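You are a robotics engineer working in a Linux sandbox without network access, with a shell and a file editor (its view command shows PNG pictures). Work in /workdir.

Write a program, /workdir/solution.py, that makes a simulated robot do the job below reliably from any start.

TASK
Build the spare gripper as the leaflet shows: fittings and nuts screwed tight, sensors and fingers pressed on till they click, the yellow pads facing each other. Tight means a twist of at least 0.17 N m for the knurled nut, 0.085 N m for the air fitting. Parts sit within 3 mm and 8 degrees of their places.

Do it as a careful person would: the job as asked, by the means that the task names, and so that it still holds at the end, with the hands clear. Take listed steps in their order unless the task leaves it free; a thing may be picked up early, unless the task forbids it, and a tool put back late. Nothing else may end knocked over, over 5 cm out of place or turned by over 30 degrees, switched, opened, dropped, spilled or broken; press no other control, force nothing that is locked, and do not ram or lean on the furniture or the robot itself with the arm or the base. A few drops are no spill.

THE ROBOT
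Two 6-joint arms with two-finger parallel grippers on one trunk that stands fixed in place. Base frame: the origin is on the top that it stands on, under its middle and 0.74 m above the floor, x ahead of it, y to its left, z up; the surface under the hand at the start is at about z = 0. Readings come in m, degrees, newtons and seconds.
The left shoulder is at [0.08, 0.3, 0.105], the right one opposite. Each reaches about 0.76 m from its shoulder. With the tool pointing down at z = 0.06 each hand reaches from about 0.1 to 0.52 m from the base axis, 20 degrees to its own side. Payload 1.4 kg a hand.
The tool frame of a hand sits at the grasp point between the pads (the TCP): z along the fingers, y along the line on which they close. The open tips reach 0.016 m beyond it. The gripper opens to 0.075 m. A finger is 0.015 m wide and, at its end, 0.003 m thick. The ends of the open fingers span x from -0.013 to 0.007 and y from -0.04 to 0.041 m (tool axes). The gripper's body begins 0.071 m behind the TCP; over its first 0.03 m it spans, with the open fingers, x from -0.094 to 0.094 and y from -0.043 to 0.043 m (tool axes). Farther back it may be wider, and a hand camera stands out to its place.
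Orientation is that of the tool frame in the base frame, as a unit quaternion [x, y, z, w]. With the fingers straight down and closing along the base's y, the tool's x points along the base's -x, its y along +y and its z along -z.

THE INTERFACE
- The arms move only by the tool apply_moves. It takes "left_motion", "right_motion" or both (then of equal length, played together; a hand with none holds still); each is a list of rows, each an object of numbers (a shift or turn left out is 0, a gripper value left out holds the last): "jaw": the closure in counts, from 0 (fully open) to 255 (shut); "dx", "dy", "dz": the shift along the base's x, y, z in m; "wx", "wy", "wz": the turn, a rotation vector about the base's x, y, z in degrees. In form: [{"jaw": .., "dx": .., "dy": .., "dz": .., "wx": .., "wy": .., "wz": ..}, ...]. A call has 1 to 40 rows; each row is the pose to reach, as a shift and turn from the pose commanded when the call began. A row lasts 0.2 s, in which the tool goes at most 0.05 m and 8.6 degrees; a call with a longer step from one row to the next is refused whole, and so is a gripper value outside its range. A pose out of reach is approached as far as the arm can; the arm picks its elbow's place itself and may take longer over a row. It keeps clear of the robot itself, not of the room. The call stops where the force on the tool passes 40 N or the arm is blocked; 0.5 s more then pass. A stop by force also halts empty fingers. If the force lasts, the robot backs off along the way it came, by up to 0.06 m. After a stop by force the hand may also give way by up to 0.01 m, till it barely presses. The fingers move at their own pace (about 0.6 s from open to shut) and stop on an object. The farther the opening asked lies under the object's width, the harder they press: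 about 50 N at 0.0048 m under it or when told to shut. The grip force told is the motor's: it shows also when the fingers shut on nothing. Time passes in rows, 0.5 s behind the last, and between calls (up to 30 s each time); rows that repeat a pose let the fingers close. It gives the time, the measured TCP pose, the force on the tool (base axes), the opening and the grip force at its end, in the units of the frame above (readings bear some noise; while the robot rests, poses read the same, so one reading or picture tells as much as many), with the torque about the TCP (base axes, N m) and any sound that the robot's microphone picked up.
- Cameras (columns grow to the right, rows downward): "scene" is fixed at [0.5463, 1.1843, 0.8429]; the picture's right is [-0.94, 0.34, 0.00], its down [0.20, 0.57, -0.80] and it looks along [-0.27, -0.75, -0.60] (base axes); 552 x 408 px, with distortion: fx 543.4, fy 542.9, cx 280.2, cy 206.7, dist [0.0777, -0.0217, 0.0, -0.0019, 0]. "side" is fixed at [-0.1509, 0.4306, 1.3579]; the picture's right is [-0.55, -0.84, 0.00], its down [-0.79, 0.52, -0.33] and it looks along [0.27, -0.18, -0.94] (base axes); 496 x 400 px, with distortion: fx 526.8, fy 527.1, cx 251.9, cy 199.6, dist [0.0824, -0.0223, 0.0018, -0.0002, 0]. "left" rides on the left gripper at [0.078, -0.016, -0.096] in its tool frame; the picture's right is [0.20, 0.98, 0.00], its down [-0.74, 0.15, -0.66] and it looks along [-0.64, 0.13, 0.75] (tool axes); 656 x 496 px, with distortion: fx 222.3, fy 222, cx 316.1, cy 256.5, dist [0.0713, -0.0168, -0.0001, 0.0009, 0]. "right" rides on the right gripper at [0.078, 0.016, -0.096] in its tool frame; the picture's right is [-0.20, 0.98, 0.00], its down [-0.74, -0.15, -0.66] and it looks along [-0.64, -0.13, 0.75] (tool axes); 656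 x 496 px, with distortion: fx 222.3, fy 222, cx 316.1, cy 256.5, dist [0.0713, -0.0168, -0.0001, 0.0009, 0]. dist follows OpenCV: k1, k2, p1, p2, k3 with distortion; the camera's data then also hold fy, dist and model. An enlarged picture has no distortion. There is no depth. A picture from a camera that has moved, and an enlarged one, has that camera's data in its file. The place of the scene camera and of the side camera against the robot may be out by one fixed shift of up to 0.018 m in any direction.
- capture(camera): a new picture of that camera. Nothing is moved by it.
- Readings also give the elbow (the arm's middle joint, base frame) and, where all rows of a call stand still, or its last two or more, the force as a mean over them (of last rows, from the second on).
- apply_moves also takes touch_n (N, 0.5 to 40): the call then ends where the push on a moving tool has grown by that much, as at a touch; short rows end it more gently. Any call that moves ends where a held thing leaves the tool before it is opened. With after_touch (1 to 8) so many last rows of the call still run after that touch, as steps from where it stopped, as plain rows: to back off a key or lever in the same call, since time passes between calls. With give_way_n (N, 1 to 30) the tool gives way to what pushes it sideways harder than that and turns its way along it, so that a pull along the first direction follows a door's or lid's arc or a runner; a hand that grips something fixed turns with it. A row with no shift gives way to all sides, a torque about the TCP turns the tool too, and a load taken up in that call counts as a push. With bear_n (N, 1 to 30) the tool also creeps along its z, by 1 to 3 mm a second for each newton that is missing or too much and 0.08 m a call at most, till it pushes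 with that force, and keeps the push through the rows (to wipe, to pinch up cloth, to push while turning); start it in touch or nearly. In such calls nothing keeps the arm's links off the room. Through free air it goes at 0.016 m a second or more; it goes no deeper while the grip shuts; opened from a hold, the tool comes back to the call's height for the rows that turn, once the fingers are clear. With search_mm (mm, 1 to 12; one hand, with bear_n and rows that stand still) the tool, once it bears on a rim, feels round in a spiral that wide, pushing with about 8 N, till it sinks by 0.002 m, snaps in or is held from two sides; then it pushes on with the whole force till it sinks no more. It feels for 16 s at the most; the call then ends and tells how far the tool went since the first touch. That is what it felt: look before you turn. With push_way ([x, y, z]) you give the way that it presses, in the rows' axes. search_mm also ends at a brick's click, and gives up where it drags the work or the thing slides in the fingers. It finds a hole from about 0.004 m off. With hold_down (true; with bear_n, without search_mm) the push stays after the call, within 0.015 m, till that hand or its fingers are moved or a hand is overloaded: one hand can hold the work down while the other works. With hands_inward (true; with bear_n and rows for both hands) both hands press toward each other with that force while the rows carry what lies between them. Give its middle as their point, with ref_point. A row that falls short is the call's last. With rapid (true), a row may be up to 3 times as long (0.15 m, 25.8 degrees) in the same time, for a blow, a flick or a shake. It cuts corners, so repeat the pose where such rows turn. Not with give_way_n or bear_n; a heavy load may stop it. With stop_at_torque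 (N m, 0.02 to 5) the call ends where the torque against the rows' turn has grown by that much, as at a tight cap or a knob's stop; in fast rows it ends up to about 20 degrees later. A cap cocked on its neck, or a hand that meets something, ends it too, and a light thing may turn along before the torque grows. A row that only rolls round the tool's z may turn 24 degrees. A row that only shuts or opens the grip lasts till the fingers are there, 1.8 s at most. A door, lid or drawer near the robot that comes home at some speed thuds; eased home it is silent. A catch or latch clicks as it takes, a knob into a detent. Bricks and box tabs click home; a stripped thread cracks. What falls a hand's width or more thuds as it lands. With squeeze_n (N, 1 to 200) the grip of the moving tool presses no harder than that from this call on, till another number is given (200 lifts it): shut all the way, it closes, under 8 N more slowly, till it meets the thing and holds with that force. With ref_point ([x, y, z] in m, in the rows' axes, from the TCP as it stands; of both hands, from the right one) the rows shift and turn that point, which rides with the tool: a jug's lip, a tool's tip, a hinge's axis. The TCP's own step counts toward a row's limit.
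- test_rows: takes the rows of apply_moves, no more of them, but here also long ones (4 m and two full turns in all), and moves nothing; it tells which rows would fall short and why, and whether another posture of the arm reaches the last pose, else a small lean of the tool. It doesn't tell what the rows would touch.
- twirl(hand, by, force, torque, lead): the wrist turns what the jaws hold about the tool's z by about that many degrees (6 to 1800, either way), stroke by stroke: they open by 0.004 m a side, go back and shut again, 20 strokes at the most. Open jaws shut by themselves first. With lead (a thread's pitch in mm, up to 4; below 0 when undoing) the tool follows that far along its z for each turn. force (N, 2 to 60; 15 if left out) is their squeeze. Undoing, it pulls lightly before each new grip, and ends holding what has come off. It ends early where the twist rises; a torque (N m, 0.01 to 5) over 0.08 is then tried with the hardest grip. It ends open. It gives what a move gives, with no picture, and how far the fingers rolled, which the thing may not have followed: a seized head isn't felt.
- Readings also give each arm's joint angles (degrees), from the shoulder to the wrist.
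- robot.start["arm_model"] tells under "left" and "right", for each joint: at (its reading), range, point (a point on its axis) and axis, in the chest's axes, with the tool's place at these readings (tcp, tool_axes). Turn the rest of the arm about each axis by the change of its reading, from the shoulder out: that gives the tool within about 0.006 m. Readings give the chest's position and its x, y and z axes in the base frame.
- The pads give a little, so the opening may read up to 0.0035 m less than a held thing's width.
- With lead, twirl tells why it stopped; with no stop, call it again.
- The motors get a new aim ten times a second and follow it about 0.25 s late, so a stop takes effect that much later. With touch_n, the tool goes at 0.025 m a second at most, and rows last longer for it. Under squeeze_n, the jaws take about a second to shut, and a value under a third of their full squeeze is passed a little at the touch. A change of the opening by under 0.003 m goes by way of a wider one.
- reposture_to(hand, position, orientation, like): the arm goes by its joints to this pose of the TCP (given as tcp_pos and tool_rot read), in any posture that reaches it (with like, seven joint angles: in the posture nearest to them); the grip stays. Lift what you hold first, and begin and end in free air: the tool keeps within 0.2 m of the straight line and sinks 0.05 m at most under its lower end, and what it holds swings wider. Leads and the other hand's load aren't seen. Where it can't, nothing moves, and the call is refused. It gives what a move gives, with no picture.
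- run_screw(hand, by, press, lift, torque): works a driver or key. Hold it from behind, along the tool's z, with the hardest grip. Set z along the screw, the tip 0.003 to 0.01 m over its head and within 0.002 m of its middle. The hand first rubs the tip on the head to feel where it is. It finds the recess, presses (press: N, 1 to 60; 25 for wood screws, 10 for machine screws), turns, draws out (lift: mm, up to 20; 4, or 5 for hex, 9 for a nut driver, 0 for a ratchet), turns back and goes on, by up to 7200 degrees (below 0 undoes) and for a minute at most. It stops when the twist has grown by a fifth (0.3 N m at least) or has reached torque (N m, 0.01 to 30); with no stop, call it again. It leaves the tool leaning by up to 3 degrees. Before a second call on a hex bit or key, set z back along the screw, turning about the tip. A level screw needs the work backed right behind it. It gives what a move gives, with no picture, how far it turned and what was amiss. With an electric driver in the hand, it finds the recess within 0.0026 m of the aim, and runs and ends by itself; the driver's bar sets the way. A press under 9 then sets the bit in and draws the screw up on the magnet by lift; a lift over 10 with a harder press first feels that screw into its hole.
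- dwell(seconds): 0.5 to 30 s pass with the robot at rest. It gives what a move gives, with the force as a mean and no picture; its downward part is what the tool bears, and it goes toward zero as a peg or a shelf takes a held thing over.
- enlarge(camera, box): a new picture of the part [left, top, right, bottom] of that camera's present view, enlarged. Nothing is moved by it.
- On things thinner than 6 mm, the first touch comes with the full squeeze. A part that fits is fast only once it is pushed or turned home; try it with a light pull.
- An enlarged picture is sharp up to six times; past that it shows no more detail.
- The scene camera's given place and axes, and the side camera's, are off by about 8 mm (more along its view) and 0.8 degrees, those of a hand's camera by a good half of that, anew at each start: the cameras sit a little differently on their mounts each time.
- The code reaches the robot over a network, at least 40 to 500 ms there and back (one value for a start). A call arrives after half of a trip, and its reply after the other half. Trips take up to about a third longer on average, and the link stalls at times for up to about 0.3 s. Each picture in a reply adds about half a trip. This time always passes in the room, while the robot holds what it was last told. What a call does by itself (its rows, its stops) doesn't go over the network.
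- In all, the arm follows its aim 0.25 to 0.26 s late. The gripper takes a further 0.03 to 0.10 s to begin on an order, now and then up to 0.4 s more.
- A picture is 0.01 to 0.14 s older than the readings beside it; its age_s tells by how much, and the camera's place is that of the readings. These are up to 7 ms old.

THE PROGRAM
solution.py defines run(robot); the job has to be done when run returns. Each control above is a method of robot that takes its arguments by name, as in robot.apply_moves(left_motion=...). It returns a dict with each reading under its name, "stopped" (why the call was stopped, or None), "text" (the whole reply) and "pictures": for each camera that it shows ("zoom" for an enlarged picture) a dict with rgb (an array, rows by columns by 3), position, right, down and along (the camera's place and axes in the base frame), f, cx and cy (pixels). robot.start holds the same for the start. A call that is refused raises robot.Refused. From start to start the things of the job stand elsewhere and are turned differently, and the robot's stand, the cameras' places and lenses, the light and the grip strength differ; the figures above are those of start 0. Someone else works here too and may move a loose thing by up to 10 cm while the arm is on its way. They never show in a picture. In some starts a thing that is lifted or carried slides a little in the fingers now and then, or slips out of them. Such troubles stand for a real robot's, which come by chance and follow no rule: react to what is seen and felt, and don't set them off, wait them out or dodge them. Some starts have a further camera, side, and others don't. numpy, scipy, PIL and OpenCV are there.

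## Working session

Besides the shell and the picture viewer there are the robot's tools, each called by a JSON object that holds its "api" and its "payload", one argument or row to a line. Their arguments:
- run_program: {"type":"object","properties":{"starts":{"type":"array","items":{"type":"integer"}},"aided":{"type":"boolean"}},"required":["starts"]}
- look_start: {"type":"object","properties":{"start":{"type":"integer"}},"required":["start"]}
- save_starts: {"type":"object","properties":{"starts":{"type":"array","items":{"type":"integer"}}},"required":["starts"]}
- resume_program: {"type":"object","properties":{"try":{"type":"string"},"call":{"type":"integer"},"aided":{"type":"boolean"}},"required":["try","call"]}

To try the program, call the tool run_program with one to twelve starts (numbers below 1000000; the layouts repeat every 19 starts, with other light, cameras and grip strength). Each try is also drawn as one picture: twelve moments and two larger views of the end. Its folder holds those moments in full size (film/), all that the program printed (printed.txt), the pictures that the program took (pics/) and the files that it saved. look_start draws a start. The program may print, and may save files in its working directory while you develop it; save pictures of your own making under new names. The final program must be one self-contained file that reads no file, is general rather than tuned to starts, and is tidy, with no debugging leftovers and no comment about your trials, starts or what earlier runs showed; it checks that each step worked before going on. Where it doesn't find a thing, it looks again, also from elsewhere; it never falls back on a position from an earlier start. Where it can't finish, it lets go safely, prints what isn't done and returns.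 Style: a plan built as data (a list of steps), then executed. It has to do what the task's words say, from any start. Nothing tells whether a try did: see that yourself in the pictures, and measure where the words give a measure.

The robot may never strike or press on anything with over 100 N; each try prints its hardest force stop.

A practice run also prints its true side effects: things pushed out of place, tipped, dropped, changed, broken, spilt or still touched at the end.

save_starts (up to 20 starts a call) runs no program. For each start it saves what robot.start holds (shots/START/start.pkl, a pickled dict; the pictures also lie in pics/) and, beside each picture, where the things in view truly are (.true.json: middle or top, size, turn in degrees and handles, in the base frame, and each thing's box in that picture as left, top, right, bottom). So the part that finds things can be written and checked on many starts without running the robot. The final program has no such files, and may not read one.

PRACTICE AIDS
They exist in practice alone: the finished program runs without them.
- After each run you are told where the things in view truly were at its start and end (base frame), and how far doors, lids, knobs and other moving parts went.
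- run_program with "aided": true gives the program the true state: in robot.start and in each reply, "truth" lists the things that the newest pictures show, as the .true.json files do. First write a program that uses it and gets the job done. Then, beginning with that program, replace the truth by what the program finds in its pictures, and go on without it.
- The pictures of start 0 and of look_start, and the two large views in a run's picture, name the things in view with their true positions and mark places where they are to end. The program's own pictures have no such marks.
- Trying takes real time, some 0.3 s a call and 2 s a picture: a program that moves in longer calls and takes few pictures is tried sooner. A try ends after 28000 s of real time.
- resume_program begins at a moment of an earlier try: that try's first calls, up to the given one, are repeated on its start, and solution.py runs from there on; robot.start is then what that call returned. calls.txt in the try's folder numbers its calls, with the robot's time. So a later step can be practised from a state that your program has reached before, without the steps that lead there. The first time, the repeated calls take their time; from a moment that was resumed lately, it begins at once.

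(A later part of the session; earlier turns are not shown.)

View /workdir/v/ends.png

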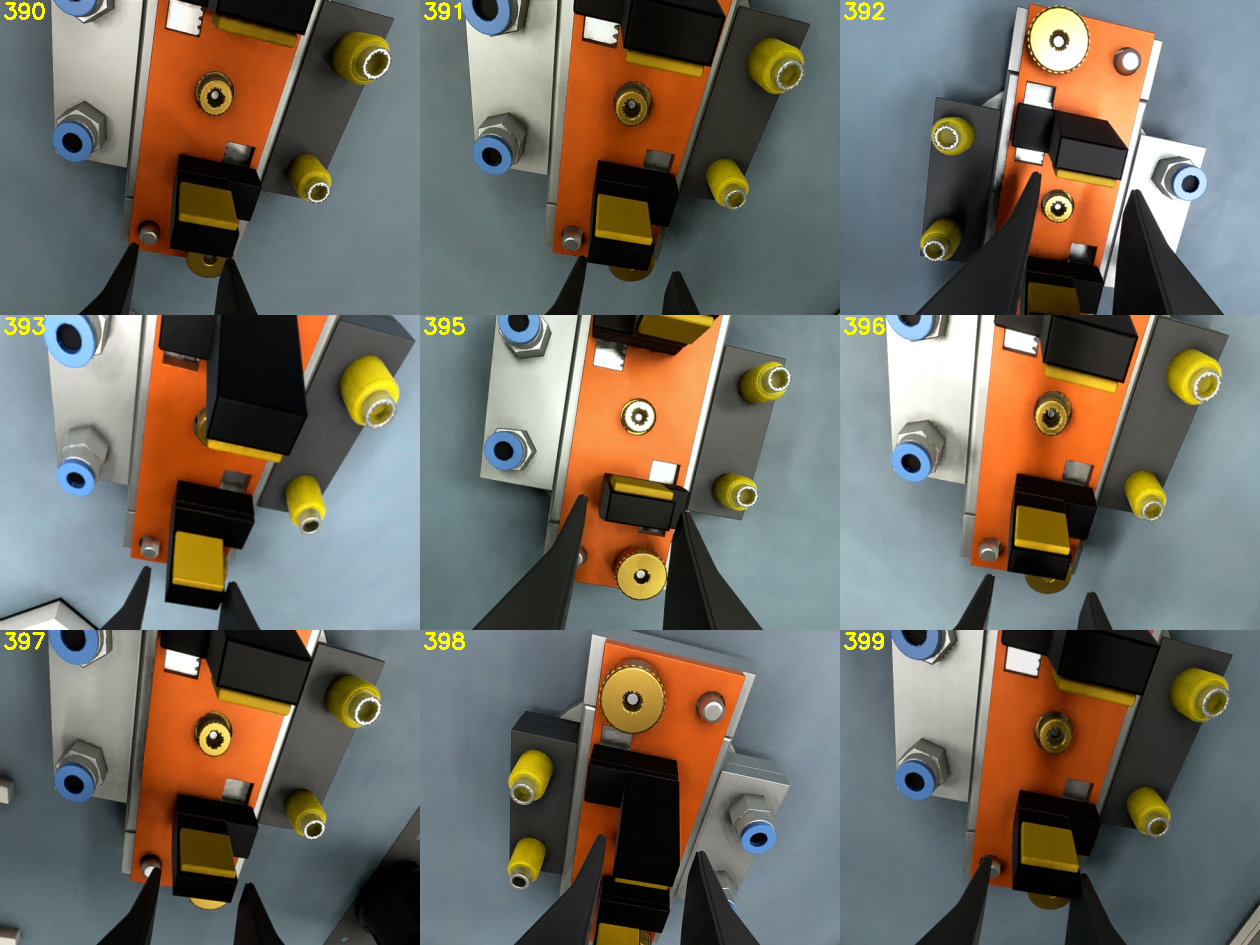

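View /workdir/runs/055_start397/film.png

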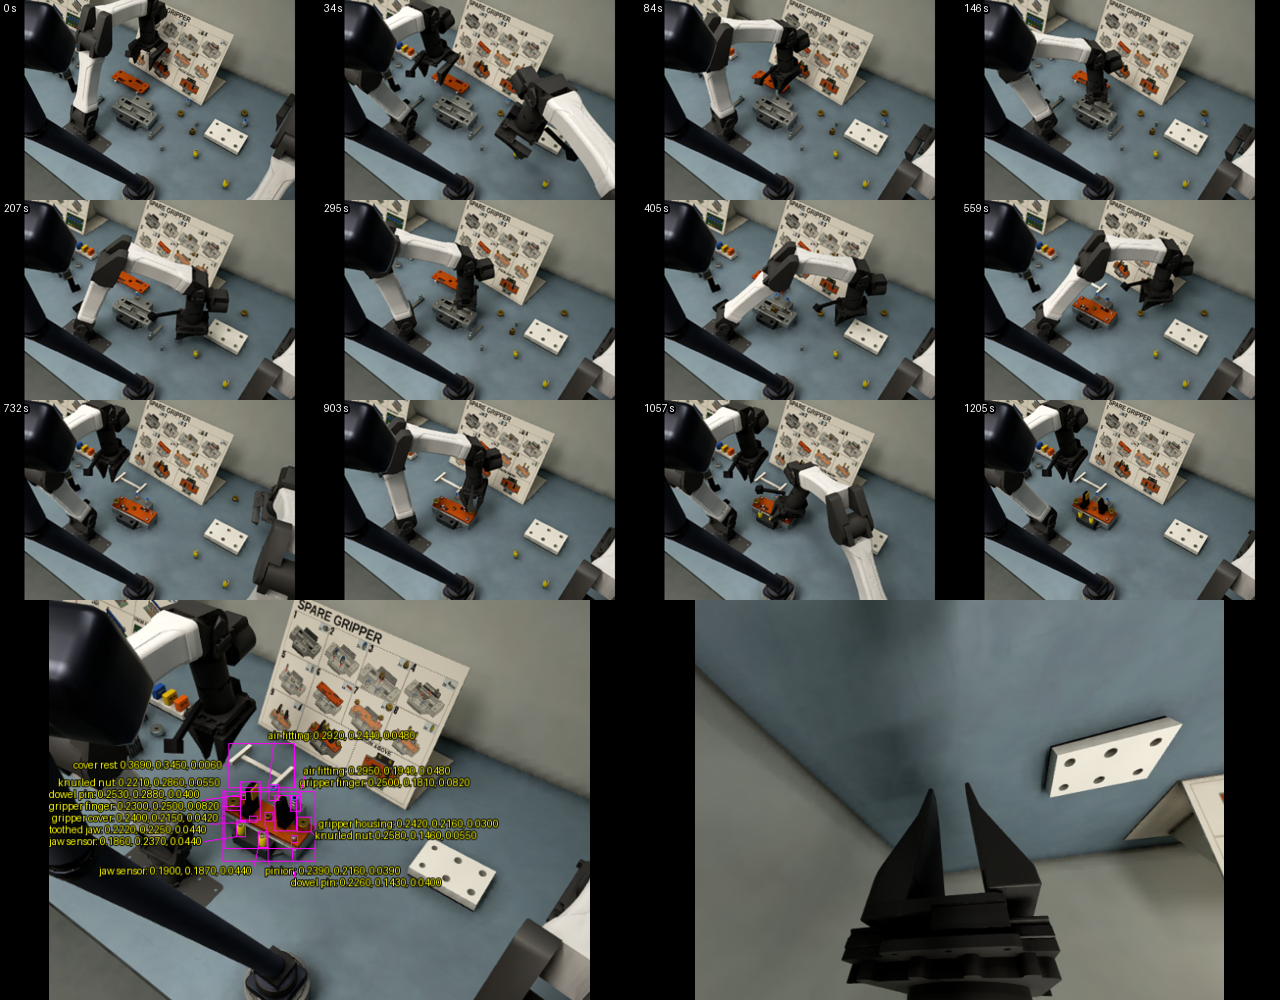

